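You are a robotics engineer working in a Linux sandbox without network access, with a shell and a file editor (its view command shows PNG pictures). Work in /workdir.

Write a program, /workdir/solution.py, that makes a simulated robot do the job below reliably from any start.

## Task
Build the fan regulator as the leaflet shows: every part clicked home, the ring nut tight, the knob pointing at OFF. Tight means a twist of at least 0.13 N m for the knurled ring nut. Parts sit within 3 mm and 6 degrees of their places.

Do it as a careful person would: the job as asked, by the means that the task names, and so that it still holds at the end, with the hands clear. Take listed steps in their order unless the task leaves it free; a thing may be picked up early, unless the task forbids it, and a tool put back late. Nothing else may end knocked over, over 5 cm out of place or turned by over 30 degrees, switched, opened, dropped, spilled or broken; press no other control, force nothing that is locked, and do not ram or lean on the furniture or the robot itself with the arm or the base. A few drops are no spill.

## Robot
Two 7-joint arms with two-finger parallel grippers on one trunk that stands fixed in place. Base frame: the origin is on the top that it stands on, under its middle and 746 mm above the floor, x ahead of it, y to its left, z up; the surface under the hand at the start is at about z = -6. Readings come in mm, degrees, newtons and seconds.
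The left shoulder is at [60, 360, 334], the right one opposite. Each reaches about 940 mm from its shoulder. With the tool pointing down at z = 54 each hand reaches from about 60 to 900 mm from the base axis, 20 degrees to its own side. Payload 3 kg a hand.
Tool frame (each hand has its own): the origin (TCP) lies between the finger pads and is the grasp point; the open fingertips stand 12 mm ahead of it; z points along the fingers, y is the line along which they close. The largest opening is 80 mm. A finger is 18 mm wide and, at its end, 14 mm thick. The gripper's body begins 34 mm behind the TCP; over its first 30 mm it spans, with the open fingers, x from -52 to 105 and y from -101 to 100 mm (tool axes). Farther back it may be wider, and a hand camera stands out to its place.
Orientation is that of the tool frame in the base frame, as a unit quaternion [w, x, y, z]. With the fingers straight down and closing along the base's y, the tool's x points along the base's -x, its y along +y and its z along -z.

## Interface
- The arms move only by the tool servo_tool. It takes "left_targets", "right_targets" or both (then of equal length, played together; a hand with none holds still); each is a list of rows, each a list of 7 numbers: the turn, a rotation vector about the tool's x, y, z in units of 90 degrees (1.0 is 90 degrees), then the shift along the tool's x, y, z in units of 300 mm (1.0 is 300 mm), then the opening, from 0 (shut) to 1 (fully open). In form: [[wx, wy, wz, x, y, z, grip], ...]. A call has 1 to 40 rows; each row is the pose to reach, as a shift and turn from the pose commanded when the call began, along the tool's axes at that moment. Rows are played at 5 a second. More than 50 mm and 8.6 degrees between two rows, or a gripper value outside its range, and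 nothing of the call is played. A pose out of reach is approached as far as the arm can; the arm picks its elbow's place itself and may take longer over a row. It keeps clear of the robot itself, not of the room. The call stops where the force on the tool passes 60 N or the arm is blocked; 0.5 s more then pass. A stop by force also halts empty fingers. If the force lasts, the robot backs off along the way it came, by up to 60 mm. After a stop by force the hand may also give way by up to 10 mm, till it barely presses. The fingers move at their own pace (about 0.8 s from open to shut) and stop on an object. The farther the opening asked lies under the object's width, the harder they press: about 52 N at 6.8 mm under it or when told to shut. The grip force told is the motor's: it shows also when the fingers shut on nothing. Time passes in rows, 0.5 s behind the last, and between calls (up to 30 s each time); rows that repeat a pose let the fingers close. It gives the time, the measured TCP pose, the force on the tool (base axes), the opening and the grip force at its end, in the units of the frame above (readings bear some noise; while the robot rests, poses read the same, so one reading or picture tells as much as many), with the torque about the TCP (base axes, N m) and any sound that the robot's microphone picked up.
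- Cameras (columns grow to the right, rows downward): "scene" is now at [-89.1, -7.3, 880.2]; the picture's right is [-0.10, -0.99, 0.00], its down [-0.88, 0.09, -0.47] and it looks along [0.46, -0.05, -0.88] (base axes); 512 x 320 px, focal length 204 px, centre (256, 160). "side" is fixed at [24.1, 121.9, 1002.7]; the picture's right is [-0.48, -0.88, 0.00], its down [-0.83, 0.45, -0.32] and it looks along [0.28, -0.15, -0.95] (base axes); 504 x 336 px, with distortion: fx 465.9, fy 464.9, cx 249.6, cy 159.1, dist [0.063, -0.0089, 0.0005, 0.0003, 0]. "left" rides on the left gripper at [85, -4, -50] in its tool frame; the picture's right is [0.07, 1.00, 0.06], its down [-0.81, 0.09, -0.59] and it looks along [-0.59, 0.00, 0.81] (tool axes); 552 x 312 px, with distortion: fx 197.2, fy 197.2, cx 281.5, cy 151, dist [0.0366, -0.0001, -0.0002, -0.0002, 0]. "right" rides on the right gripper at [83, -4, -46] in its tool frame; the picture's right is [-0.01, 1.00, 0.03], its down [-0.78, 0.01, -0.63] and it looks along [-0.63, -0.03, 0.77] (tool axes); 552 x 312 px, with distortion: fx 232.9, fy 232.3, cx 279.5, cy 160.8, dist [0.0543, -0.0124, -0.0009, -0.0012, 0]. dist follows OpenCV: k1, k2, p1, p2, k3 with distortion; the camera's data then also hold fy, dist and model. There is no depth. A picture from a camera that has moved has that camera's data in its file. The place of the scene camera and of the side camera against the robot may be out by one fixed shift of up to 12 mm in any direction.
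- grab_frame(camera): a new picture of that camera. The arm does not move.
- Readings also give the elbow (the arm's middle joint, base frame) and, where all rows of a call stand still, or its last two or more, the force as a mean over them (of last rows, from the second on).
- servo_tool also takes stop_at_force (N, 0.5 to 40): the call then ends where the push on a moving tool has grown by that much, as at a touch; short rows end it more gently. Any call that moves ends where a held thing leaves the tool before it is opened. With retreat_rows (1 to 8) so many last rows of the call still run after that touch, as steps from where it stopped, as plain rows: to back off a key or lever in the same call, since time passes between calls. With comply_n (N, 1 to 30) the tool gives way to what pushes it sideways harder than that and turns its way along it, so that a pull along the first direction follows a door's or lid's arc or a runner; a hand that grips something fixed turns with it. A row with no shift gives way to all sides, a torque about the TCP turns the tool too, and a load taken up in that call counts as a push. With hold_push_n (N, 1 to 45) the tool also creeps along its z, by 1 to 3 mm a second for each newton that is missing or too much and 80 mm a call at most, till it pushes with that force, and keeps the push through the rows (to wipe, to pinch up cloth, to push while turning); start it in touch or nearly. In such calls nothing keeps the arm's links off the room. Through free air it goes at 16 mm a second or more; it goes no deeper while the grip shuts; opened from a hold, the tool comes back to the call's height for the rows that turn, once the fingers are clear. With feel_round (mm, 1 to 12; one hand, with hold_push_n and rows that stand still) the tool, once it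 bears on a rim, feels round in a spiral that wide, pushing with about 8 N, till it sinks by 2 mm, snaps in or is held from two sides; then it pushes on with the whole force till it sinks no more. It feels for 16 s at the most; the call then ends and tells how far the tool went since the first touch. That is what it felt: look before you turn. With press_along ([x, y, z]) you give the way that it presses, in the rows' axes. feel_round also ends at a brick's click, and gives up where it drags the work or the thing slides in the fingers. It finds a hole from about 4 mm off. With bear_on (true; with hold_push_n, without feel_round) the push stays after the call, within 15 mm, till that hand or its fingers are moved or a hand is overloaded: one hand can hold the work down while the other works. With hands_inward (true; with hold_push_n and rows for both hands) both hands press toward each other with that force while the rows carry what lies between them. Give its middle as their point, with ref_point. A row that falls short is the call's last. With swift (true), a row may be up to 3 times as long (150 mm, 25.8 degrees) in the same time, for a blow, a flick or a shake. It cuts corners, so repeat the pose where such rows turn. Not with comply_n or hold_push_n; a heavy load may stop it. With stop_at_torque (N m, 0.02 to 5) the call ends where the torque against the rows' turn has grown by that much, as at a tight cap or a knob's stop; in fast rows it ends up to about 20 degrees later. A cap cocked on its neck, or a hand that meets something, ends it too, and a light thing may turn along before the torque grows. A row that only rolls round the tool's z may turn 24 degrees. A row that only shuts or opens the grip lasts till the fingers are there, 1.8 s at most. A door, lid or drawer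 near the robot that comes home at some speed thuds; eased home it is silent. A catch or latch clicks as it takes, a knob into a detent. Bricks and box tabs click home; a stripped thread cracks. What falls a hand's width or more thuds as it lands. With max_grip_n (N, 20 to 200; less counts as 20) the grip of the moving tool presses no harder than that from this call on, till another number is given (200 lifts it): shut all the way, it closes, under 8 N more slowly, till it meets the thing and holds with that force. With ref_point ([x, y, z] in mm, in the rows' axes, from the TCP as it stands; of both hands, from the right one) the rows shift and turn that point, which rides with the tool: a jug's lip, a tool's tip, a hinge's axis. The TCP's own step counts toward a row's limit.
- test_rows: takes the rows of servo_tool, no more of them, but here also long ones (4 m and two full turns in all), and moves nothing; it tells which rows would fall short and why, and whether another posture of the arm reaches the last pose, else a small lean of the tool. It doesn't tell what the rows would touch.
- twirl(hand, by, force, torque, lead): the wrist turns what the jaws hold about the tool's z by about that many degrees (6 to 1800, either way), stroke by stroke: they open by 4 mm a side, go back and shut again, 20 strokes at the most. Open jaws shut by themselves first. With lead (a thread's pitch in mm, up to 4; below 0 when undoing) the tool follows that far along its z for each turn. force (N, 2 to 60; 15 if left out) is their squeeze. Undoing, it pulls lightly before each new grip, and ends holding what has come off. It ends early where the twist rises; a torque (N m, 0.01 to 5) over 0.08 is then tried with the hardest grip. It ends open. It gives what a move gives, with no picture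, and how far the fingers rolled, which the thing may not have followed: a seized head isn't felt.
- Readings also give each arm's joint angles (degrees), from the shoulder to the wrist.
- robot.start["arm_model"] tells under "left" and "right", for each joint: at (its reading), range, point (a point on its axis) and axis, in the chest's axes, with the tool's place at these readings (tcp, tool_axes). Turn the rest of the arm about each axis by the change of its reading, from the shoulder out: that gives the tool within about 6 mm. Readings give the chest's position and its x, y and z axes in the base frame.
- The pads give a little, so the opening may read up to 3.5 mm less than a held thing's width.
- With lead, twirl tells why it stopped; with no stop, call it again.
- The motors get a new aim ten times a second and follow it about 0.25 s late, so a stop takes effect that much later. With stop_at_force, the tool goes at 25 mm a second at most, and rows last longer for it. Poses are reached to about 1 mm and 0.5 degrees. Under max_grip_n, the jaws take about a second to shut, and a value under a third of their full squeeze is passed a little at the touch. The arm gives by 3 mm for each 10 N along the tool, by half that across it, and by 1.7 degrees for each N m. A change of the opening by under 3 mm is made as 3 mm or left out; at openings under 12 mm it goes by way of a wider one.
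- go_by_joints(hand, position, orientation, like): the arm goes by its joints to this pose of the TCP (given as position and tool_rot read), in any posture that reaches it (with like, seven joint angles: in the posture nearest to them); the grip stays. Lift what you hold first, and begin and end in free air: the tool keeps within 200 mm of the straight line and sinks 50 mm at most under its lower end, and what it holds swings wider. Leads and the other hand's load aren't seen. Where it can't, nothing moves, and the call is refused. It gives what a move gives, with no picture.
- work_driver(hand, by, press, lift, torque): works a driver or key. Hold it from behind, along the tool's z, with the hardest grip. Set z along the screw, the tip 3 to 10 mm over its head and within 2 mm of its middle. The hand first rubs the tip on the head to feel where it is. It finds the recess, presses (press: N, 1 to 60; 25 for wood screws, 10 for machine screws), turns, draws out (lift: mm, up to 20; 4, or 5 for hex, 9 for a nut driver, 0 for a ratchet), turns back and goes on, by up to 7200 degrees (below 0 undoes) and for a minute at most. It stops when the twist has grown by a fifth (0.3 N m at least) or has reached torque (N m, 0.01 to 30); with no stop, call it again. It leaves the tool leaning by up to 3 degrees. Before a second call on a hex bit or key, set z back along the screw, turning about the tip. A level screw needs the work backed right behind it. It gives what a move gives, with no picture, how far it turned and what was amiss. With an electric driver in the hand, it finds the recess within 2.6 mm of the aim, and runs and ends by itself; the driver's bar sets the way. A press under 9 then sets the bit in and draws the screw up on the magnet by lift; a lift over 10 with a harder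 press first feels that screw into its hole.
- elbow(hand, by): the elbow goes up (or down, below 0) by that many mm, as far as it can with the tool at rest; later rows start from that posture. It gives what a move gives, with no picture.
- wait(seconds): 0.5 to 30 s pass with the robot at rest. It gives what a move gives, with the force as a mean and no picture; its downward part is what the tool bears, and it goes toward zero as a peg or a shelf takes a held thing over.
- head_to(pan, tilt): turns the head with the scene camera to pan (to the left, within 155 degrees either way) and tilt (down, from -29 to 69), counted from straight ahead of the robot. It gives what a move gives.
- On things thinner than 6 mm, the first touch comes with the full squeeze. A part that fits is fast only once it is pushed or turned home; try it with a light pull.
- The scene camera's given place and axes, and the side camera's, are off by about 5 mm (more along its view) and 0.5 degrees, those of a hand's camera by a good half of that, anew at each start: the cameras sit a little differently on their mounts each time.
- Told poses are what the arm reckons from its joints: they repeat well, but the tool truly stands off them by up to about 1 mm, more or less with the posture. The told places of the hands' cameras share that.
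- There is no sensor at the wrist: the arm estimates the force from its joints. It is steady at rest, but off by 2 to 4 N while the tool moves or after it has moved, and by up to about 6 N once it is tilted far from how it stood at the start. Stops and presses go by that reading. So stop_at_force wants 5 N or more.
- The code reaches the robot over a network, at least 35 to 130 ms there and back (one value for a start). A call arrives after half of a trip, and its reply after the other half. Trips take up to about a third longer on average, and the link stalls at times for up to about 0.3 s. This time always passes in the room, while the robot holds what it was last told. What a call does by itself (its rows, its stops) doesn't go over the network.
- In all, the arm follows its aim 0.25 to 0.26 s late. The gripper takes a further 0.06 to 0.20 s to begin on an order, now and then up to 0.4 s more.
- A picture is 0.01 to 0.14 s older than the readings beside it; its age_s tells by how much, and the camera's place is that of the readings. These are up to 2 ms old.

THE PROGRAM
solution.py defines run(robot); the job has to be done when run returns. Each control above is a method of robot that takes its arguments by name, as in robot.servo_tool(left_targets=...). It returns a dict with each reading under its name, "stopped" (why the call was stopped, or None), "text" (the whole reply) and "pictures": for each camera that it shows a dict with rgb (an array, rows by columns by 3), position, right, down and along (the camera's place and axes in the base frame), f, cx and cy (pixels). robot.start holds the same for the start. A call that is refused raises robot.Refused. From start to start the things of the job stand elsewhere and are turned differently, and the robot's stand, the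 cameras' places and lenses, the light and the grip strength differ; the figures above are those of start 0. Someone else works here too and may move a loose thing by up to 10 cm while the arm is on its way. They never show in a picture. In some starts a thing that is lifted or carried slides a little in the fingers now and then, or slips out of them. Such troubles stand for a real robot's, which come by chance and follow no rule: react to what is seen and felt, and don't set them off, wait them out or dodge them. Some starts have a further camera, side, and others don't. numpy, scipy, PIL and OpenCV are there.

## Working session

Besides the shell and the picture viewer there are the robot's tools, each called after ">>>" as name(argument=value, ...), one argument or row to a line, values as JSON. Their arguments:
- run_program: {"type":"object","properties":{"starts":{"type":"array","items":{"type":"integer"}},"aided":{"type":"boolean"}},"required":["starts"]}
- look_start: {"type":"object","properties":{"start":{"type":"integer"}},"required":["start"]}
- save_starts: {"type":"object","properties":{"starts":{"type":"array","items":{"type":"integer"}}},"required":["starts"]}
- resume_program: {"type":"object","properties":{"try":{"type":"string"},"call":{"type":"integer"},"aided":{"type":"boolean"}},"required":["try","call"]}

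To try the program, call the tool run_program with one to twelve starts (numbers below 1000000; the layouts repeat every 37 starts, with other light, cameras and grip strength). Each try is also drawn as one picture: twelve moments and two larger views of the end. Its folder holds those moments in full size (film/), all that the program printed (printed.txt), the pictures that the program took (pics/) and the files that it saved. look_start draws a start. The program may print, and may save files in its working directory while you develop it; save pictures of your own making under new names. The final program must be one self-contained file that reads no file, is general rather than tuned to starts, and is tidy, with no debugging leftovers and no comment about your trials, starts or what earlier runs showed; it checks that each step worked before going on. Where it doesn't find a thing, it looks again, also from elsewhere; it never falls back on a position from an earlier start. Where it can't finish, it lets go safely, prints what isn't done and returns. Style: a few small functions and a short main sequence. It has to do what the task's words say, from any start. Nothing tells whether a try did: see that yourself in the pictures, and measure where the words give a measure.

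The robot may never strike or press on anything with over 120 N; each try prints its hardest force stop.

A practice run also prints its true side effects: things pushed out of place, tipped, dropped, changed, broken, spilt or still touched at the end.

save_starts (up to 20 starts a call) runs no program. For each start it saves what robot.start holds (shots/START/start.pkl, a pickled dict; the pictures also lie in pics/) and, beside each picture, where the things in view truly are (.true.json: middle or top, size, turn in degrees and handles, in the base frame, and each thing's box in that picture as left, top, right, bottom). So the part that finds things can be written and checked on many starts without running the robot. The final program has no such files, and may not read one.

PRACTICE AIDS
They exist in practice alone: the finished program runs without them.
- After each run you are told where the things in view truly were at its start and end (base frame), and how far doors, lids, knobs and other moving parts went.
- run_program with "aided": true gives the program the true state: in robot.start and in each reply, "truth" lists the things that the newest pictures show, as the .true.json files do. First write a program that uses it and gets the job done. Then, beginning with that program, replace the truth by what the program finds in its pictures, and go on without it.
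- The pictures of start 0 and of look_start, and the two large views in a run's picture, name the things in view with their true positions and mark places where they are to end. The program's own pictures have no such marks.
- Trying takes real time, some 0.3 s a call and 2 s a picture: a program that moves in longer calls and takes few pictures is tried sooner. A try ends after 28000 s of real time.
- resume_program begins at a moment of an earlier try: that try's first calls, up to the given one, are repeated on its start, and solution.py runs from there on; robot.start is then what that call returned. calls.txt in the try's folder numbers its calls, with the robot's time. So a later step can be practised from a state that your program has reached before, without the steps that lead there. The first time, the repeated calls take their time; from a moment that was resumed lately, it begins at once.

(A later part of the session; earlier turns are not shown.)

```bash
cd /workdir/dev && ./mkd.sh; cat mkd.sh; wc -l *.py | tail -40; cat a_core.py b_fit.py
```

```text
unused __getattr__
unused os
#!/bin/bash
cd /workdir/dev; cat a_core.py b_fit.py c_kit.py d_move.py e_see.py f_plan.py g_bench.py h_work.py dbg.py > /workdir/solution.py; python undef.py /workdir/solution.py
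   372 h_work.py
    14 i1.py
     5 l1.py
    38 lib0.py
    30 meas.py
    10 mont.py
    11 n1.py
     9 n2.py
     9 only_nut.py
    41 p1.py
     9 p2.py
    12 p3.py
    12 p4.py
     6 p5.py
    16 p6.py
    11 p7.py
    11 p8.py
    24 rb.py
    10 s1.py
    23 s2.py
    20 s3.py
    34 smoke.py
    17 st.py
     7 t1.py
    10 tru.py
    12 undef.py
    35 util.py
     5 v1.py
     6 v2.py
    13 v3.py
    14 w1.py
     9 w2.py
    25 w3.py
    29 w4.py
    26 w5.py
    35 x2.py
    41 x3.py
    32 x4.py
    40 x_nut.py
  3228 total
"""Builds the fan regulator as its leaflet shows.

The hands' cameras find each part by its colour and measure it by fitting its shape to
several pictures. Parts that lie on a side are stood up on the mat, then each is set in its
place and pressed home. Lengths are in mm, angles in degrees, poses are 4 x 4 matrices.
"""
import collections
import contextlib
import copy
import functools
import itertools
import re

import cv2
import numpy as np
from scipy.spatial.transform import Rotation

X, Y, Z = np.eye(3)
log = print  # DEBUG


class Failed(Exception):
    """A step did not work."""


def best(options):
    """Of pairs of a score and an option, the option that scores highest."""
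    return max(options, key=lambda pair: pair[0])[1]


# ---------------------------------------------------------------- geometry

def shift(*offset):
    pose = np.eye(4)
    pose[:3, 3] = offset[0] if len(offset) == 1 else offset
    return pose


def turn(rotvec):
    pose = np.eye(4)
    pose[:3, :3] = cv2.Rodrigues(np.radians(np.asarray(rotvec, float)))[0]
    return pose


def rotvec_of(pose):
    return Rotation.from_matrix(pose[:3, :3]).as_rotvec(degrees=True)


def placed(pose, position):
    """The pose's orientation at another position."""
    return shift(np.asarray(position) - pose[:3, 3]) @ pose


def apply(pose, points):
    return np.asarray(points) @ pose[:3, :3].T + pose[:3, 3]


inv = np.linalg.inv
norm = np.linalg.norm


def unit(v):
    return v / (norm(v, axis=-1, keepdims=True) + 1e-12)


def wrap(angle, about=0.0):
    return (angle - about + 180.0) % 360.0 - 180.0 + about


def bearing(v):
    return np.degrees(np.arctan2(v[1], v[0]))


def angle_between(a, b):
    return np.degrees(np.arccos(np.clip(unit(a) @ unit(b), -1, 1)))


def swing(a, b):
    """The shortest turn that takes direction a to b, as a rotation vector."""
    return unit(np.cross(a, b)) * angle_between(a, b)


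def are_near(a, b, mm, degrees):
    return norm(a[:3, 3] - b[:3, 3]) < mm and norm(rotvec_of(inv(a) @ b)) < degrees


def difference(a, b):
    """The shift and the turn from pose a to b, along the outer axes."""
    return np.r_[b[:3, 3] - a[:3, 3], rotvec_of(b @ inv(a))]


def hand_pose(position, yaw, tilt=0.0):
    """Fingers down, the camera looking along yaw; a positive tilt raises the camera."""
    return shift(position) @ turn(yaw * Z) @ turn((tilt + 180) * Y)


def line(start, goal, step=40.0, share=1.0):
    """Poses from start to goal, or over a share of that way, close enough together to be rows."""
    way, spin = goal[:3, 3] - start[:3, 3], rotvec_of(inv(start) @ goal)
    count = int(max(norm(way) / step, norm(spin) / 7.5)) + 1
    return [shift(way * t) @ start @ turn(spin * t) for t in np.linspace(0, share, count + 1)[1:]]


def through(start, waypoints):
    return [pose for a, b in zip([start] + waypoints, waypoints) for pose in line(a, b)]


# ---------------------------------------------------------------- arms

class View:
    """A picture of a hand's camera, with the tool's pose at that moment."""

    def __init__(self, picture, tool, arm):
        self.tool, self.arm, self.width = tool, arm, arm.width
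        self.rgb = np.asarray(picture["rgb"], np.float32)
        self.focal = np.array([picture["f"], picture.get("fy", picture["f"])])
        self.centre = np.array([picture["cx"], picture["cy"]]) - 0.5
        self.dist = np.asarray(picture.get("dist", np.zeros(5)), float)

    @property
    def camera(self):
        return self.tool @ self.arm.mount

    def project(self, points):
        local = apply(inv(self.camera), points)
        depth = np.maximum(local[..., 2], 1.0)
        x, y = np.clip(local[..., 0] / depth, -2, 2), np.clip(local[..., 1] / depth, -1.2, 1.2)
        k1, k2, p1, p2, k3 = self.dist
        r2 = np.minimum(x * x + y * y, 1.3 * np.sum((self.centre / self.focal) ** 2))
        radial = 1 + r2 * (k1 + r2 * (k2 + r2 * k3))
        bent = [x * radial + 2 * p1 * x * y + p2 * (r2 + 2 * x * x),
                y * radial + 2 * p2 * x * y + p1 * (r2 + 2 * y * y)]
        return np.stack(bent, -1) * self.focal + self.centre

    def rays(self, pixels):
        flat = (np.asarray(pixels, float).reshape(-1, 1, 2) - self.centre) / self.focal
        flat = cv2.undistortPoints(flat, np.eye(3), self.dist)[:, 0]
        return unit(np.c_[flat, np.ones(len(flat))]) @ self.camera[:3, :3].T

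    def on_plane(self, pixels, height):
        rays, eye = self.rays(pixels), self.camera[:3, 3]
        return eye + rays * ((height - eye[2]) / np.minimum(rays[:, 2:], -1e-3))


def camera_pose(picture):
    pose = shift(picture["position"])
    pose[:3, :3] = np.array([picture["right"], picture["down"], picture["along"]]).T
    return pose


class Arm:
    EASY_JOINTS = np.array([[-100, -45, -1, 60, -60, 10, -175], [100, 60, 1, 160, 60, 140, 85]])
    LAST_JOINTS = np.array([[-150, -70, -2, 32, -115, -25, -203], [150, 90, 2, 173, 115, 170, 113]])

    def __init__(self, robot, side, sounds):
        self.robot, self.side, self.sounds = robot, side, sounds
        self.sign = 1 if side == "left" else -1
        model, chest = robot.start["arm_model"][side], robot.start["chest position"]
        self.links = list(zip(np.add(model["point"], chest), np.array(model["axis"]), model["at"]))
        self.shoulder = self.links[0][0]
        self.opening, self.load = 80.0, None
        self.note(robot.start)
        self.first_pose = self.pose
        self.mount = self.told_mount = inv(self.pose) @ camera_pose(robot.start["pictures"][side])

    def call(self, control, **arguments):
        try:
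            return self.note(getattr(self.robot, control)(**arguments))
        except self.robot.Refused as refusal:
            raise Failed(f"the robot refused a call ({refusal})") from refusal

    def note(self, reply):
        w, x, y, z = reply[self.side + "_tool_rot"]
        self.pose = shift(reply[self.side + "_position"])
        self.pose[:3, :3] = Rotation.from_quat([x, y, z, w]).as_matrix()
        self.width = reply[self.side + "_width"]
        self.force = np.array(reply[self.side + "_contact_force"])
        self.joints = np.array(reply[self.side + "_joint angles"])
        self.elbow = np.array(reply[self.side + "_elbow"])
        self.sounds += re.findall(r"\w+", str(reply.get("heard") or ""))
        self.reply = reply  # DEBUG
        return reply

    @property
    def position(self):
        return self.pose[:3, 3]

    def look(self):
        reply = self.robot.grab_frame(camera=self.side)
        picture = reply["pictures"][self.side]
        return View(picture, camera_pose(picture) @ inv(self.told_mount), self)

    def rows(self, poses):
        rows, spin = [], np.zeros(3)
        for step in inv(self.pose) @ np.array(poses):
            short = rotvec_of(step)
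            spin = min(short, short - 360 * unit(short), key=lambda option: norm(option - spin))
            rows.append(np.r_[spin / 90, step[:3, 3] / 300, self.opening / 80].tolist())
        return {self.side + "_targets": rows}

    def play(self, poses, **options):
        """Runs through the poses; tells whether something stopped the arm."""
        for first in range(0, len(poses), 30):
            batch = line(self.pose, poses[first]) + poses[first + 1:first + 30]
            if self.call("servo_tool", **self.rows(batch[:40]), **options)["stopped"]:
                return True
        return False

    def is_at(self, pose, mm, degrees):
        return are_near(self.pose, pose, mm, degrees)

    def move(self, goal, step=40.0, **options):
        return self.play(line(self.pose, goal, step), **options)

    def settle(self, goal):
        """Takes out what is left of the way to the goal, bit by bit because short moves overshoot."""
        for _ in range(4):
            if not self.is_at(goal, 0.5, 0.5):
                self.play(line(self.pose, goal, share=0.6))

    def wait(self):
        self.call("wait", seconds=0.5)

    def set_opening(self, opening, **options):
        self.opening = float(np.clip(opening, 0, 80))
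        self.play([self.pose], **options)

    def can_follow(self, poses):
        poses = poses[::-(len(poses) // 40 + 1)][::-1]
        try:
            reply = self.robot.test_rows(**self.rows(poses))
        except self.robot.Refused as refusal:
            log("   refused", refusal)  # DEBUG
            return False
        if "fall short" in reply["text"]: log("   short", self.side, poses[-1][:3, 3], self.posture(poses[-1]), len(poses), reply["text"].split("(")[1][:70])  # DEBUG
        return "fall short" not in reply["text"]

    def raise_elbow(self):
        """The elbow drifts sideways as the wrist turns; this brings it up again."""
        out = apply(self.pose, -150 * Z) - self.shoulder
        if abs(unit(np.cross(out, Z)) @ (self.elbow - self.shoulder)) > 90:
            self.call("elbow", hand=self.side, by=150)

    def forward(self, joints):
        """The tool's pose at these joint angles, how it moves with each of them, and the elbow's place."""
        pose, points, axes = np.eye(4), [], []
        for (point, axis, first), angle in zip(self.links, joints):
            points.append(apply(pose, point))
            axes.append(pose[:3, :3] @ axis)
            pose = pose @ shift(point) @ turn((angle - first) * axis) @ shift(-point)
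        pose = pose @ self.first_pose
        return pose, np.c_[np.radians(np.cross(axes, pose[:3, 3] - points)), axes].T, points[3]

    def step_toward(self, joints, pose, moving=1):
        """The least turn of the moving joints that takes the tool toward the pose, and how far off it was."""
        reached, slopes, _ = self.forward(joints)
        slopes, error = slopes * moving, difference(reached, pose)
        step = np.linalg.solve(slopes.T @ slopes + 1e-3 * np.eye(7), slopes.T @ error)
        return step * 30 / max(abs(step).max(), 30), norm(error)

    def postures_along(self, poses):
        """The joint angles that the arm will pick by itself as it runs through the poses."""
        joints = self.joints
        for pose in np.repeat(poses, 2, 0):
            joints = joints + self.step_toward(joints, pose)[0]
            yield joints

    def posture(self, pose):
        """The joint angles that reach the pose with the elbow up, or None."""
        heading = bearing(apply(pose, -150 * Z) - self.shoulder)
        yaw = bearing(-(turn(swing(pose[:3, 2], -Z)) @ pose)[:3, 0])
        joints = np.array([-self.sign * heading, 25, 0, 120, 0, 45, self.sign * (yaw - heading)])
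        for _ in range(14):
            step, error = self.step_toward(joints, pose, np.arange(7) != 2)
            if error < 0.3:
                return np.r_[joints[:6], wrap(joints[6], -45)]
            joints = joints + step
        return None

    def strain(self, pose):
        """Zero for an easy pose, about one at a joint's limit, infinite beyond."""
        joints = self.posture(pose)
        if joints is None:
            return np.inf
        used = np.maximum((joints - self.EASY_JOINTS) / (self.LAST_JOINTS - self.EASY_JOINTS), 0)
        return np.sum(used ** 2) if used.max() < 1 else np.inf

    def sweep(self, start, goal):
        """Poses from start to goal with the joints turning evenly, so that none runs into a limit."""
        first, last = self.posture(start), self.posture(goal)
        if first is None or last is None:
            return line(start, goal)
        fine = [self.forward(joints)[0] for joints in np.linspace(first, last, int(abs(last - first).max() / 1.5) + 2)]
        poses = [start]
        for pose, beyond in zip(fine, fine[1:]):
            if len(line(poses[-1], beyond)) > 1:
                poses.append(pose)
        return poses[1:] + [goal]

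# ---------------------------------------------------------------- shapes

def outline(width, depth, radius=0.0, x=0.0, y=0.0):
    """The corners of a rectangle with rounded corners, anticlockwise."""
    steps = np.linspace(0, 90, 7 if radius > 5 else 4) if radius else np.zeros(1)
    steps = steps[:-1] if 2 * radius == width else steps
    corners = []
    for quarter, signs in enumerate([(1, 1), (-1, 1), (-1, -1), (1, -1)]):
        arc = np.radians(90 * quarter + steps)
        middle = np.multiply(signs, [width / 2 - radius, depth / 2 - radius]) + [x, y]
        corners.append(middle + radius * np.c_[np.cos(arc), np.sin(arc)])
    return np.vstack(corners)


def circle(diameter, x=0.0, y=0.0):
    return outline(diameter, diameter, diameter / 2, x, y)


def ring(corners, height):
    return np.c_[corners, np.full(len(corners), height)]


def rim_edges(corners, face, sides, spacing):
    """Edge samples round a rim: point, direction, both faces' normals, whether it is sharp."""
    steps = np.roll(corners, -1, 0) - corners
    run = np.r_[0, np.cumsum(norm(steps, axis=1))]
    count = max(int(run[-1] / spacing), 8)
    for along in (np.arange(count) + 0.5) * run[-1] / count:
        i = np.searchsorted(run, along) - 1
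        if len(corners) > 4 or min(along - run[i], run[i + 1] - along) > 0.8:
            yield np.r_[corners[i] + unit(steps[i]) * (along - run[i]), unit(steps[i]), face, sides[i], 1]


def upright_edges(lower, upper, sides, spacing):
    count = int(norm(upper[0] - lower[0]) / spacing)
    for (i, rise), k in itertools.product(enumerate(upper - lower), range(count)):
        yield np.r_[lower[i] + rise * (k + 0.5) / count, unit(rise), sides[i - 1], sides[i], len(lower) == 4]


class Shape:
    """Upright convex solids (outline, bottom, top, optional taper) and lines (outline, height) on top faces."""

    def __init__(self, solids, lines=(), spacing=1.5):
        self.edges, self.hulls, self.corners = [], [], []
        for solid in solids:
            self.add(spacing, *solid)
        for corners, height in lines:
            self.edges += rim_edges(ring(corners, height), Z, [Z] * len(corners), spacing)
        self.edges = np.array(self.edges)
        self.low, self.high = np.vstack(self.corners).min(0), np.vstack(self.corners).max(0)

    def add(self, spacing, corners, bottom, top, taper=1.0):
        lower, upper = ring(corners, bottom), ring(taper * corners, top)
        sides = unit(np.cross(np.roll(lower, -1, 0) - lower, upper - lower))
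        self.edges += [*rim_edges(upper, Z, sides, spacing), *rim_edges(lower, -Z, sides, spacing),
                       *upright_edges(lower, upper, sides, spacing)]
        self.hulls.append((np.vstack([sides, Z, -Z]), np.r_[np.sum(sides * lower, 1), top, -bottom]))
        self.corners.append(np.vstack([lower, upper]))

    def distance(self, points):
        """Roughly how far each point is outside the shape."""
        return np.min([(points @ normals.T - offsets).max(-1) for normals, offsets in self.hulls], 0)

    def hides(self, eye, points, margin):
        """Which points the shape, grown by the margin, hides from the eye."""
        hidden = np.zeros(len(points), bool)
        for normals, offsets in self.hulls:
            rate = (points - eye) @ normals.T + 1e-9
            reach = (offsets + margin - normals @ eye) / rate
            hidden |= np.where(rate < 0, reach, 0).max(1) < np.where(rate > 0, reach, 1).min(1)
        return hidden

    def seen_edges(self, eye):
        """The edge samples that show from the eye, and which of them lie on the silhouette."""
        points, sight = self.edges[:, :3], unit(eye - self.edges[:, :3])
        first, second = (np.sum(sight * self.edges[:, k:k + 3], 1) for k in (6, 9))
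        outer = (first > 0) != (second > 0)
        seen = outer | (np.minimum(first, second) > 0.2) & (self.edges[:, 12] > 0)
        seen[seen] = ~self.hides(eye, points[seen], -0.1)
        return self.edges[seen], outer[seen]


class Thing:
    """A shape at a pose and a scale."""

    def __init__(self, shape, pose, scale=1.0):
        self.shape, self.pose, self.scale = shape, pose, scale

    def at(self, pose):
        return Thing(self.shape, pose, self.scale)

    def like(self, shape):
        return Thing(shape, self.pose, self.scale)

    @property
    def position(self):
        return self.pose[:3, 3]

    def outer(self, points):
        return apply(self.pose, np.multiply(points, self.scale))

    def inner(self, points):
        return apply(inv(self.pose), points) / self.scale

    def frame(self, *offset):
        """The pose at a point of the shape."""
        return placed(self.pose, self.outer(np.hstack(offset)))

    def corners(self):
        return self.outer(np.vstack(self.shape.corners))

    def distance(self, points):
        return self.shape.distance(self.inner(points)) * self.scale

    def hides(self, eye, points, margin=1.0):
        return self.shape.hides(self.inner(eye), self.inner(points), margin)


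FINGER = Shape([(outline(18, 14, y=7), -6, 12), (outline(20, 13, y=14), -16, -6),
                (outline(21, 18, y=18), -36, -16)], spacing=3)


def fingers(tool, width):
    return [Thing(FINGER, tool @ turn(flip * Z) @ shift(width / 2 * Y)) for flip in (0, 180)]


# ---------------------------------------------------------------- fitting shapes to pictures

def sample(image, pixels):
    flat = np.asarray(pixels, np.float32).reshape(-1, pixels.shape[-2], 2)
    values = cv2.remap(image, flat, None, cv2.INTER_LINEAR, borderMode=cv2.BORDER_REPLICATE)
    return values.reshape(pixels.shape[:-1] + image.shape[2:])


def in_sight(view, points, others=()):
    """Which points are in the picture and not behind the fingers or other things."""
    pixels = view.project(points)
    seen = np.all((pixels > 4) & (pixels < np.array(view.rgb.shape[1::-1]) - 5), 1)
    for thing in [*fingers(view.tool, view.width), *others]:
        seen[seen] = ~thing.hides(view.camera[:3, 3], points[seen])
    return seen


def edge_normals(view, thing, edges):
    """Where the edge samples fall in the picture, and the directions across them there."""
    pixels = view.project(thing.outer(edges[:, :3]))
    along = unit(view.project(thing.outer(edges[:, :3] + 0.5 * edges[:, 3:6])) - pixels)
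    return pixels, along[:, ::-1] * [1, -1]


def contrast_of(step):
    """The size of a step in colour, a change of hue counting for more than one of brightness."""
    return norm(step - 0.5 * step.mean(-1, keepdims=True), axis=-1)


def slid(view, pixels, normals, reach):
    """The edge samples shifted and enlarged together, within reach, to lie best on the picture's edges."""
    spread = pixels - pixels.mean(0)
    ways = np.stack([0 * pixels + [1, 0], 0 * pixels + [0, 1], spread / max(abs(spread).max(), 8 * reach)], -1)
    amounts = np.array(list(itertools.product(np.linspace(-reach, reach, 11), repeat=3)))
    some = slice(None, None, len(pixels) // 200 + 1)
    places, across = pixels[some] + np.moveaxis(ways[some] @ amounts.T, -1, 0), normals[some] * max(reach / 7, 1)
    step = sample(view.rgb, places + across) - sample(view.rgb, places - across)
    return pixels + ways @ amounts[np.argmax(np.sqrt(contrast_of(step)).sum(1))]


def match_edges(view, thing, reach, others):
    """For each edge sample in sight: its point, the picture's edge within reach of it, its normal and contrast."""
    edges, _ = thing.shape.seen_edges(thing.inner(view.camera[:3, 3]))
    edges = edges[in_sight(view, thing.outer(edges[:, :3]), others)]
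    pixels, normals = edge_normals(view, thing, edges)
    if not len(edges):
        return edges[:, :3], pixels, normals, np.zeros(0)
    if reach > 4:
        pixels, reach = slid(view, pixels, normals, reach), 2.5
    offsets = np.arange(-reach - 1.25, reach + 1.26, 0.25)
    lines = pixels[:, None] + offsets[:, None] * normals[:, None]
    beside = (normals[:, ::-1] * [1, -1])[:, None]
    profile = sum(sample(view.rgb, lines + k * beside) for k in (-1, 0, 1)) / 3
    contrast, offsets = cv2.GaussianBlur(contrast_of(profile[:, 6:] - profile[:, :-6]), (5, 1), 1.2), offsets[3:-3]
    before, middle, after = contrast[:, :-2], contrast[:, 1:-1], contrast[:, 2:]
    peaks = np.where((middle >= before) & (middle > after), middle, 0)
    best = np.arange(len(edges)), np.argmax(peaks * np.exp(-(offsets[1:-1] / reach) ** 2), 1)
    fine = (after[best] - before[best]) / np.maximum(2 * middle[best] - before[best] - after[best], 1e-3)
    offset = offsets[1:-1][best[1]] + 0.125 * np.clip(fine, -1, 1)
    return edges[:, :3], pixels + offset[:, None] * normals, normals, peaks[best]


def nudged(pose, change):
    """The pose shifted and turned about its own origin, both along the outer axes."""
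    return placed(turn(change[3:6]) @ pose, pose[:3, 3] + change[:3])


def fit(thing, views, slack, reaches=(4, 3, 2, 1.5, 1.5), others=()):
    """Moves a thing onto its edges in the views; gives it and the share of its edges that were found.

    The slack tells how far each of these may be off: position (3), turn (3), and optionally
    scale (1) and the camera's position (3) and turn (3) on the hand, which is then corrected.
    """
    slack = np.r_[slack, np.zeros(13 - len(slack))]
    arm, mount, state = views[0].arm, views[0].arm.mount, np.zeros(13)

    def changed(state):
        change = state * slack
        arm.mount = nudged(mount, change[7:])
        return Thing(thing.shape, nudged(thing.pose, change), thing.scale + change[6])

    def misses(state):
        moved = changed(state)
        return np.concatenate([np.sum((view.project(moved.outer(points)) - found) * normals, 1)
                               for view, (points, found, normals, _) in zip(views, matches)])

    for reach in reaches:
        moved = changed(state)
        matches = [match_edges(view, moved, reach, others) for view in views]
        trust = np.clip(np.concatenate([match[3] for match in matches]) / 12, 0, 1) ** 2
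        miss = misses(state)
        slopes = np.stack([(misses(state + 0.01 * axis) - miss) / 0.01 if free else 0 * miss
                           for axis, free in zip(np.eye(13), slack)], 1)
        step = np.zeros(13)
        for _ in range(6):
            weighted = slopes.T * trust / (1 + ((miss + slopes @ step) / (0.3 * reach)) ** 2)
            step = -np.linalg.solve(weighted @ slopes + np.eye(13), weighted @ miss + state)
        state = state + step
    found = np.sqrt(trust) * np.exp(-(misses(state) / 0.8) ** 2)
    fit.debug = misses(state), trust, matches  # DEBUG
    return changed(state), found.sum() / max(len(found), 20)
```

```bash
cd /workdir/dev && cat c_kit.py d_move.py
```

```text
# ---------------------------------------------------------------- the kit
# Sizes are nominal; the kit's true scale is measured. The nest's frame has its origin on the
# mat under the base's middle, x along the base to the robot's right and y toward the leaflet.

class Part:
    """A part of the kit.

    The seat is its place in the nest's frame, and free is how much of its foot the fingers
    must leave free there. Its outline looks the same after each of the turns; its marks
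    (middle, half breadth, half length) then tell which way round it is.
    """

    def __init__(self, name, colours, shape, seat, free, turns=(), marks=(), lead=12):
        self.name, self.colours, self.shape, self.free, self.lead = name, colours, shape, free, lead
        self.seat, self.marks = np.array(seat, float), np.array(marks)
        self.round = len(shape.corners[0]) == 48
        self.size = np.ptp(shape.corners[0], axis=0)
        self.small = self.size.max() < 40
        self.middle = self.size[2] / 2 * Z
        self.ways_round = spins(2 if self.small and not self.round else 1)
        self.turns = np.array([shift(self.middle) @ pose @ shift(-self.middle) for pose in turns])


def spins(count):
    return [turn(360 * k / count * Z) for k in range(count)]


def block(name, colour, size, x, marks=None):
    """A block for a pocket of the board. Unless it has other marks, labels lie near its top."""
    width, depth, height = size
    labels = [((side * width / 2, 0, height - 5), 3.2 * Z, -6 * side * Y) for side in (1, -1)]
    return Part(name, [colour], Shape([(outline(width, depth), 0, height)], spacing=1.2),
                (x, 0, 14), 7.5, FLIPS, marks or labels)


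FLIPS = [np.eye(4), turn(180 * X)]

# A colour: hue and how far off it may be, least and most saturation, least and most lightness.
ANY = (-9, 9)
GREEN, BLUE = (170, 40, 0.2, 9, *ANY), (245, 30, 0.33, 9, *ANY)
YELLOW, BRASS = (80, 17, 0.5, 9, -0.6, 9), (77, 15, 0.45, 9, *ANY)
RED, BROWN, MAROON = (25, 29, 0.4, 9, *ANY), (42, 25, 0.22, 1.2, -9, 0.4), (15, 30, 0.12, 0.9, -9, 0.4)
WHITE, BLACK, GLARE = (0, 180, 0, 0.42, -0.1, 9), (0, 180, 0, 0.28, -9, 0.2), (0, 180, 0, 0.8, 0.35, 9)

POCKETS = [(-45, 10, 22), (-27, 12, 27), (0, 26, 30), (24, 8, 18), (36.5, 9, 32), (50, 10, 20)]
BOARD = Part("circuit board", [GREEN], Shape(
    [(outline(116, 48, 2), 0, 6)],
    [(outline(w + 0.3, d + 0.3, x=x), 6) for x, w, d in POCKETS] + [(circle(4, x, 19), 6) for x in (-50, 50)],
    spacing=2), (0, 0, 12), 0.6, spins(2), [((x, 19, 6), 3 * Y, -4 * X) for x in (-50, 50)])
SWITCH = Part("rotary switch", [BROWN, BRASS], Shape(
    [(outline(26, 30), 0, 18), (circle(9), 18, 37), (circle(6), 37, 51)]), (0, 0, 14), 7.5)
LARGE = block("large capacitor", YELLOW, (11.6, 26.6, 19), -27)
MEDIUM = block("medium capacitor", BLUE, (9.6, 21.6, 17), -45)
SMALL = block("small capacitor", RED, (7.6, 17.6, 15), 24)
RESISTOR = block("ceramic resistor", WHITE, (9, 32, 16), 36.5)
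TERMINAL = block("terminal block", GREEN, (10, 20, 15), 50, [(15.3 * Z, 3.2 * X, 7 * Y)])
COVER = Part("cover", [WHITE], Shape(
    [(outline(128, 58, 4), 0, 30), (circle(3.5, -20, -20), 30, 33)], [(circle(10.5), 30)],
    spacing=2), (0, 0, 8.3), 16, spins(2), [((-20, -20, 31), 5 * X, 4 * Y)], lead=33)
DIAL = Part("dial plate", [MAROON], Shape(
    [(outline(54, 54, 5), 0, 4)], [(circle(10), 4), (circle(4, -20, -20), 4)]),
    (0, 0, 38.6), 0.5, spins(4), [((0, 20.5, 4), 4 * Y, -7 * X), ((-20, -20, 4), 3 * X, 3 * Y)], lead=32)
NUT = Part("ring nut", [BRASS], Shape([(circle(23.6), 0, 7)], [(circle(10), 6.8)], spacing=1.2), 
           (0, 0, 43), 1.2, lead=28)
KNOB = Part("knob", [BLACK], Shape([(circle(30), 0, 18, 0.94)], [(outline(2.4, 11.6, y=7.1), 18.2)]),
            (0, 0, 52.7), 2, [flip @ spin for flip in FLIPS for spin in spins(48)], [((0, 7.2, 18.2), 3.6 * X, 4 * Y)], lead=17)
PARTS = [BOARD, SWITCH, SMALL, MEDIUM, LARGE, TERMINAL, RESISTOR, COVER, DIAL, NUT, KNOB]

SIDES = list(itertools.product((1, -1), (1, -1)))
NEST = Shape([(outline(128, 58, 4), 0, 8), (outline(120.5, 51.5, 2), 8, 12)]
             + [(circle(3.5, x, 19), 12, 19.3) for x in (-50, 50)]
             + [(outline(32, 9.6, y=35.1 * v), 0, 6.2) for v in (1, -1)]
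             + [(outline(9.6, 14.6, x=70.2 * u), 0, 6.2) for u in (1, -1)]
             + [(outline(9.6, 24.5, x=70.2 * u, y=27.65 * v), 0, 6.2) for u, v in SIDES]
             + [(outline(24.6, 9.6, x=62.7 * u, y=35.1 * v), 0, 6.2) for u, v in SIDES], spacing=2.5)
MAT = Shape([(outline(700, 250, y=-10), -12, 0)], spacing=8)
RESTS = Shape([(outline(8, 56, x=x, y=40), 0, 12) for x in (-245, -185)]
              + [(outline(30, 30, x=285, y=52), 0, 12)], spacing=500)
TABLE = Shape([(outline(4000, 4000), -500, -12)], spacing=500)
HEADROOM = Shape([(outline(4000, 4000), -500, 45)], spacing=500)
WALLS = Shape([(outline(400, 4000, x=x), 0, 2000) for x in (-920, 920)] + [(outline(4000, 400, y=610), 0, 2000)],
              spacing=500)
LEAFLET = Shape([(outline(420, 297, y=148.5), -3, 0)], spacing=8)
LEAFLET_ROOM = Shape([(outline(430, 320, y=148.5), -160, 3)], spacing=500)
LEAFLET_LEAN = 60.0

# The robot's trunk and the room that it keeps round its arms' feet, in the base frame; and their flat plates.
STAND = Shape([(circle(120), -20, 20), (circle(80), 0, 900)]
              + [(circle(178, 60, 360 * v), 0, 450) for v in (1, -1)]
              + [(circle(198, 60, 360 * v), 40, 85) for v in (1, -1)], spacing=500)
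PLATES = Shape([(outline(259, 190, x=29.5, y=355 * v), -20, 0) for v in (1, -1)], spacing=500)

# ---------------------------------------------------------------- moving about

def box_points(low, high, spacing):
    """Points over the surface of a box."""
    axes = [np.linspace(a, b, int(np.ceil((b - a) / spacing)) + 1) for a, b in zip(low, high)]
    points = np.stack(np.meshgrid(*axes), -1).reshape(-1, 3)
    return points[np.any((points == low) | (points == high), 1)]


FINGER_POINTS = np.vstack([box_points(c.min(0), c.max(0), 3.6) for c in FINGER.corners])
BODY_POINTS = np.vstack([box_points([-24, -103, -60], [24, 103, -32], 12),
                         box_points([-34, -103, -100], [34, 103, -70], 30),
                         box_points([-52.5, -20, -80], [-24, 20, -45], 12),
                         *[np.c_[circle(124)[::2], np.full(12, z)] for z in range(-105, -300, -45)]])
CAMERA_POINTS = box_points([-24, -16, -28], [24, 16, 1], 10)


def hand_points(arm, tool, opening):
    return np.vstack([finger.outer(FINGER_POINTS) for finger in fingers(tool, opening)]
                     + [apply(tool, BODY_POINTS), apply(tool @ arm.mount, CAMERA_POINTS)])


def is_clear(points, obstacles, margin):
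    for thing in obstacles:
        local = thing.inner(points)
        near = (local > thing.shape.low - margin) & (local < thing.shape.high + margin)
        near = near[:, 0] & near[:, 1] & near[:, 2]
        if near.any() and thing.shape.distance(local[near]).min() < margin:
            return False
    return True


def raised(pose, height):
    return shift(max(height - pose[2, 3], 0) * Z) @ pose


def routes(arm, goal, obstacles):
    """Clear ways to the goal: up, across and down, the shortest first."""
    hub = hand_pose([370, 200 * arm.sign, 0], -35 * arm.sign)
    for lift, stops in [(0, []), (40, []), (90, []), (90, [hub]), (200, []), (200, [hub]), (330, [hub])]:
        height = min(arm.position[2], goal[2, 3], 150) + lift
        corners = [raised(pose, height) for pose in [arm.pose, *stops, goal]]
        across = [pose for a, b in zip(corners, corners[1:]) for pose in arm.sweep(a, b)]
        if all(is_clear(swept_points(arm, pose), obstacles, 9) for pose in across[:-1]):
            yield through(arm.pose, [corners[0], *across, goal])


def swept_points(arm, tool):
    points = hand_points(arm, tool, max(arm.width, arm.opening))
    return np.vstack([points, apply(tool, arm.load.outer(arm.load.shape.edges[::3, :3]))]) if arm.load else points


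def suits_elbow(arm, path, walls):
    """Whether the elbow stays up and off the walls along the path."""
    postures = np.array(list(arm.postures_along(path)))
    elbows = np.array([arm.forward(joints)[2] for joints in postures[::2]])
    return (abs(postures[:, 2]).max() < max(abs(arm.joints[2]) + 20, 80)
            and all(wall.distance(elbows).min() > min(wall.distance(elbows[0]) - 5, 135) for wall in walls))


def travel(bench, arm, goal, onward=()):
    """Takes the hand to the goal if it can get there and on through the onward poses."""
    arm.raise_elbow()
    for path in itertools.islice(routes(arm, goal, bench.airspace()), 4):
        whole = path + through(goal, list(onward))
        if not suits_elbow(arm, whole, bench.walls): log("   ELBOW", arm.side, arm.joints, goal[:3, 3], arm.posture(goal), list(arm.postures_along(whole))[-1].round())  # DEBUG
        if suits_elbow(arm, whole, bench.walls) and arm.can_follow(whole):
            if arm.play(path):
                log("   stopped", arm.reply["stopped"][:120], arm.position, arm.joints)  # DEBUG
                raise Failed("the arm was stopped on its way")
            if arm.is_at(goal, 15, 8) and not arm.is_at(goal, 1.5, 1):
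                arm.wait()
                arm.settle(goal)
            if not arm.is_at(goal, 5, 3): log("   travel missed", arm.side, goal[:3, 3], arm.position, arm.joints, arm.reply["stopped"])  # DEBUG
            return arm.is_at(goal, 5, 3)
    return False


PARKED = [10, -2, 0, 48, 0, 134, 10]


def park(bench, arm):
    """Raises the arm high above everything, where it can untwist without swinging."""
    home = arm.forward(PARKED)[0]
    arrived = arm.is_at(home, 50, 3) or travel(bench, arm, shift(-40 * Z) @ home)
    if not arrived:
        log("   PARK BY JOINTS", arm.side, arm.position, arm.joints)  # DEBUG
        arm.move(raised(arm.pose, 300))
    if not arrived or abs(arm.joints - PARKED)[::2].max() > 20:
        before = arm.joints  # DEBUG
        arm.call("go_by_joints", hand=arm.side, position=home[:3, 3].tolist(), orientation=[0, 0, 1, 0], like=PARKED)
        log("   untwist", arm.side, before.round(), "UNWIND ODD %s" % arm.joints if abs(arm.joints - PARKED).max() > 8 else "")  # DEBUG


Viewpoint = collections.namedtuple("Viewpoint", "cost arm pose sight wrist")


def viewpoints(arm, target, ceiling):
    """Poses above the ceiling from which the hand's camera sees the target."""
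    inward = unit(np.cross(target - arm.shoulder, Z))
    points = hand_points(arm, np.eye(4), 80)
    for yaw, lean, tilt in itertools.product(range(0, 360, 30), (0, -20, -40, 20), (0, 25)):
        pose = shift(target) @ turn(lean * inward) @ hand_pose([0, 0, 0], yaw, tilt) @ shift(-arm.mount[:3, 3])
        sight = (pose @ turn(-(34 + tilt / 3) * Y))[:3, 2]
        distance = max((apply(pose, points)[:, 2].min() - ceiling) / sight[2], 135)
        pose = shift(-distance * sight) @ pose
        strain = arm.strain(pose) if distance < 240 and sight[2] < -0.55 else np.inf
        if strain < 1.5:
            yield Viewpoint(strain + (abs(lean) + tilt + distance) / 100, arm, pose, sight, arm.posture(pose)[6])


def look_around(bench, arms, target, count=3):
    """Pictures of the target from different sides."""
    obstacles, views, taken = bench.obstacles(), [], []
    tall = [thing for thing in obstacles if thing.distance(target) > 8]
    options = [option for arm in arms for option in viewpoints(arm, target, bench.ceiling(target))
               if not any(thing.hides(target - 150 * option.sight, np.array([target]), 5)[0] for thing in tall)
               and is_clear(hand_points(arm, option.pose, 80), obstacles, 10)]

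    def cost(option):
        likeness = sum(max(1 - angle_between(option.sight, sight) / 50, 0) for sight in taken)
        return option.cost + 2.5 * likeness + abs(option.wrist - option.arm.joints[6]) / 600 + 2 * (option.arm is not bench.active)

    for _ in range(min(len(options), 25)):
        options.sort(key=cost)
        option = options.pop(0)
        option.arm.opening = 80
        if bench.go(option.arm, option.pose):
            views.append(option.arm.look())
            taken.append(option.sight)
        if len(views) == count:
            break
    return views
```

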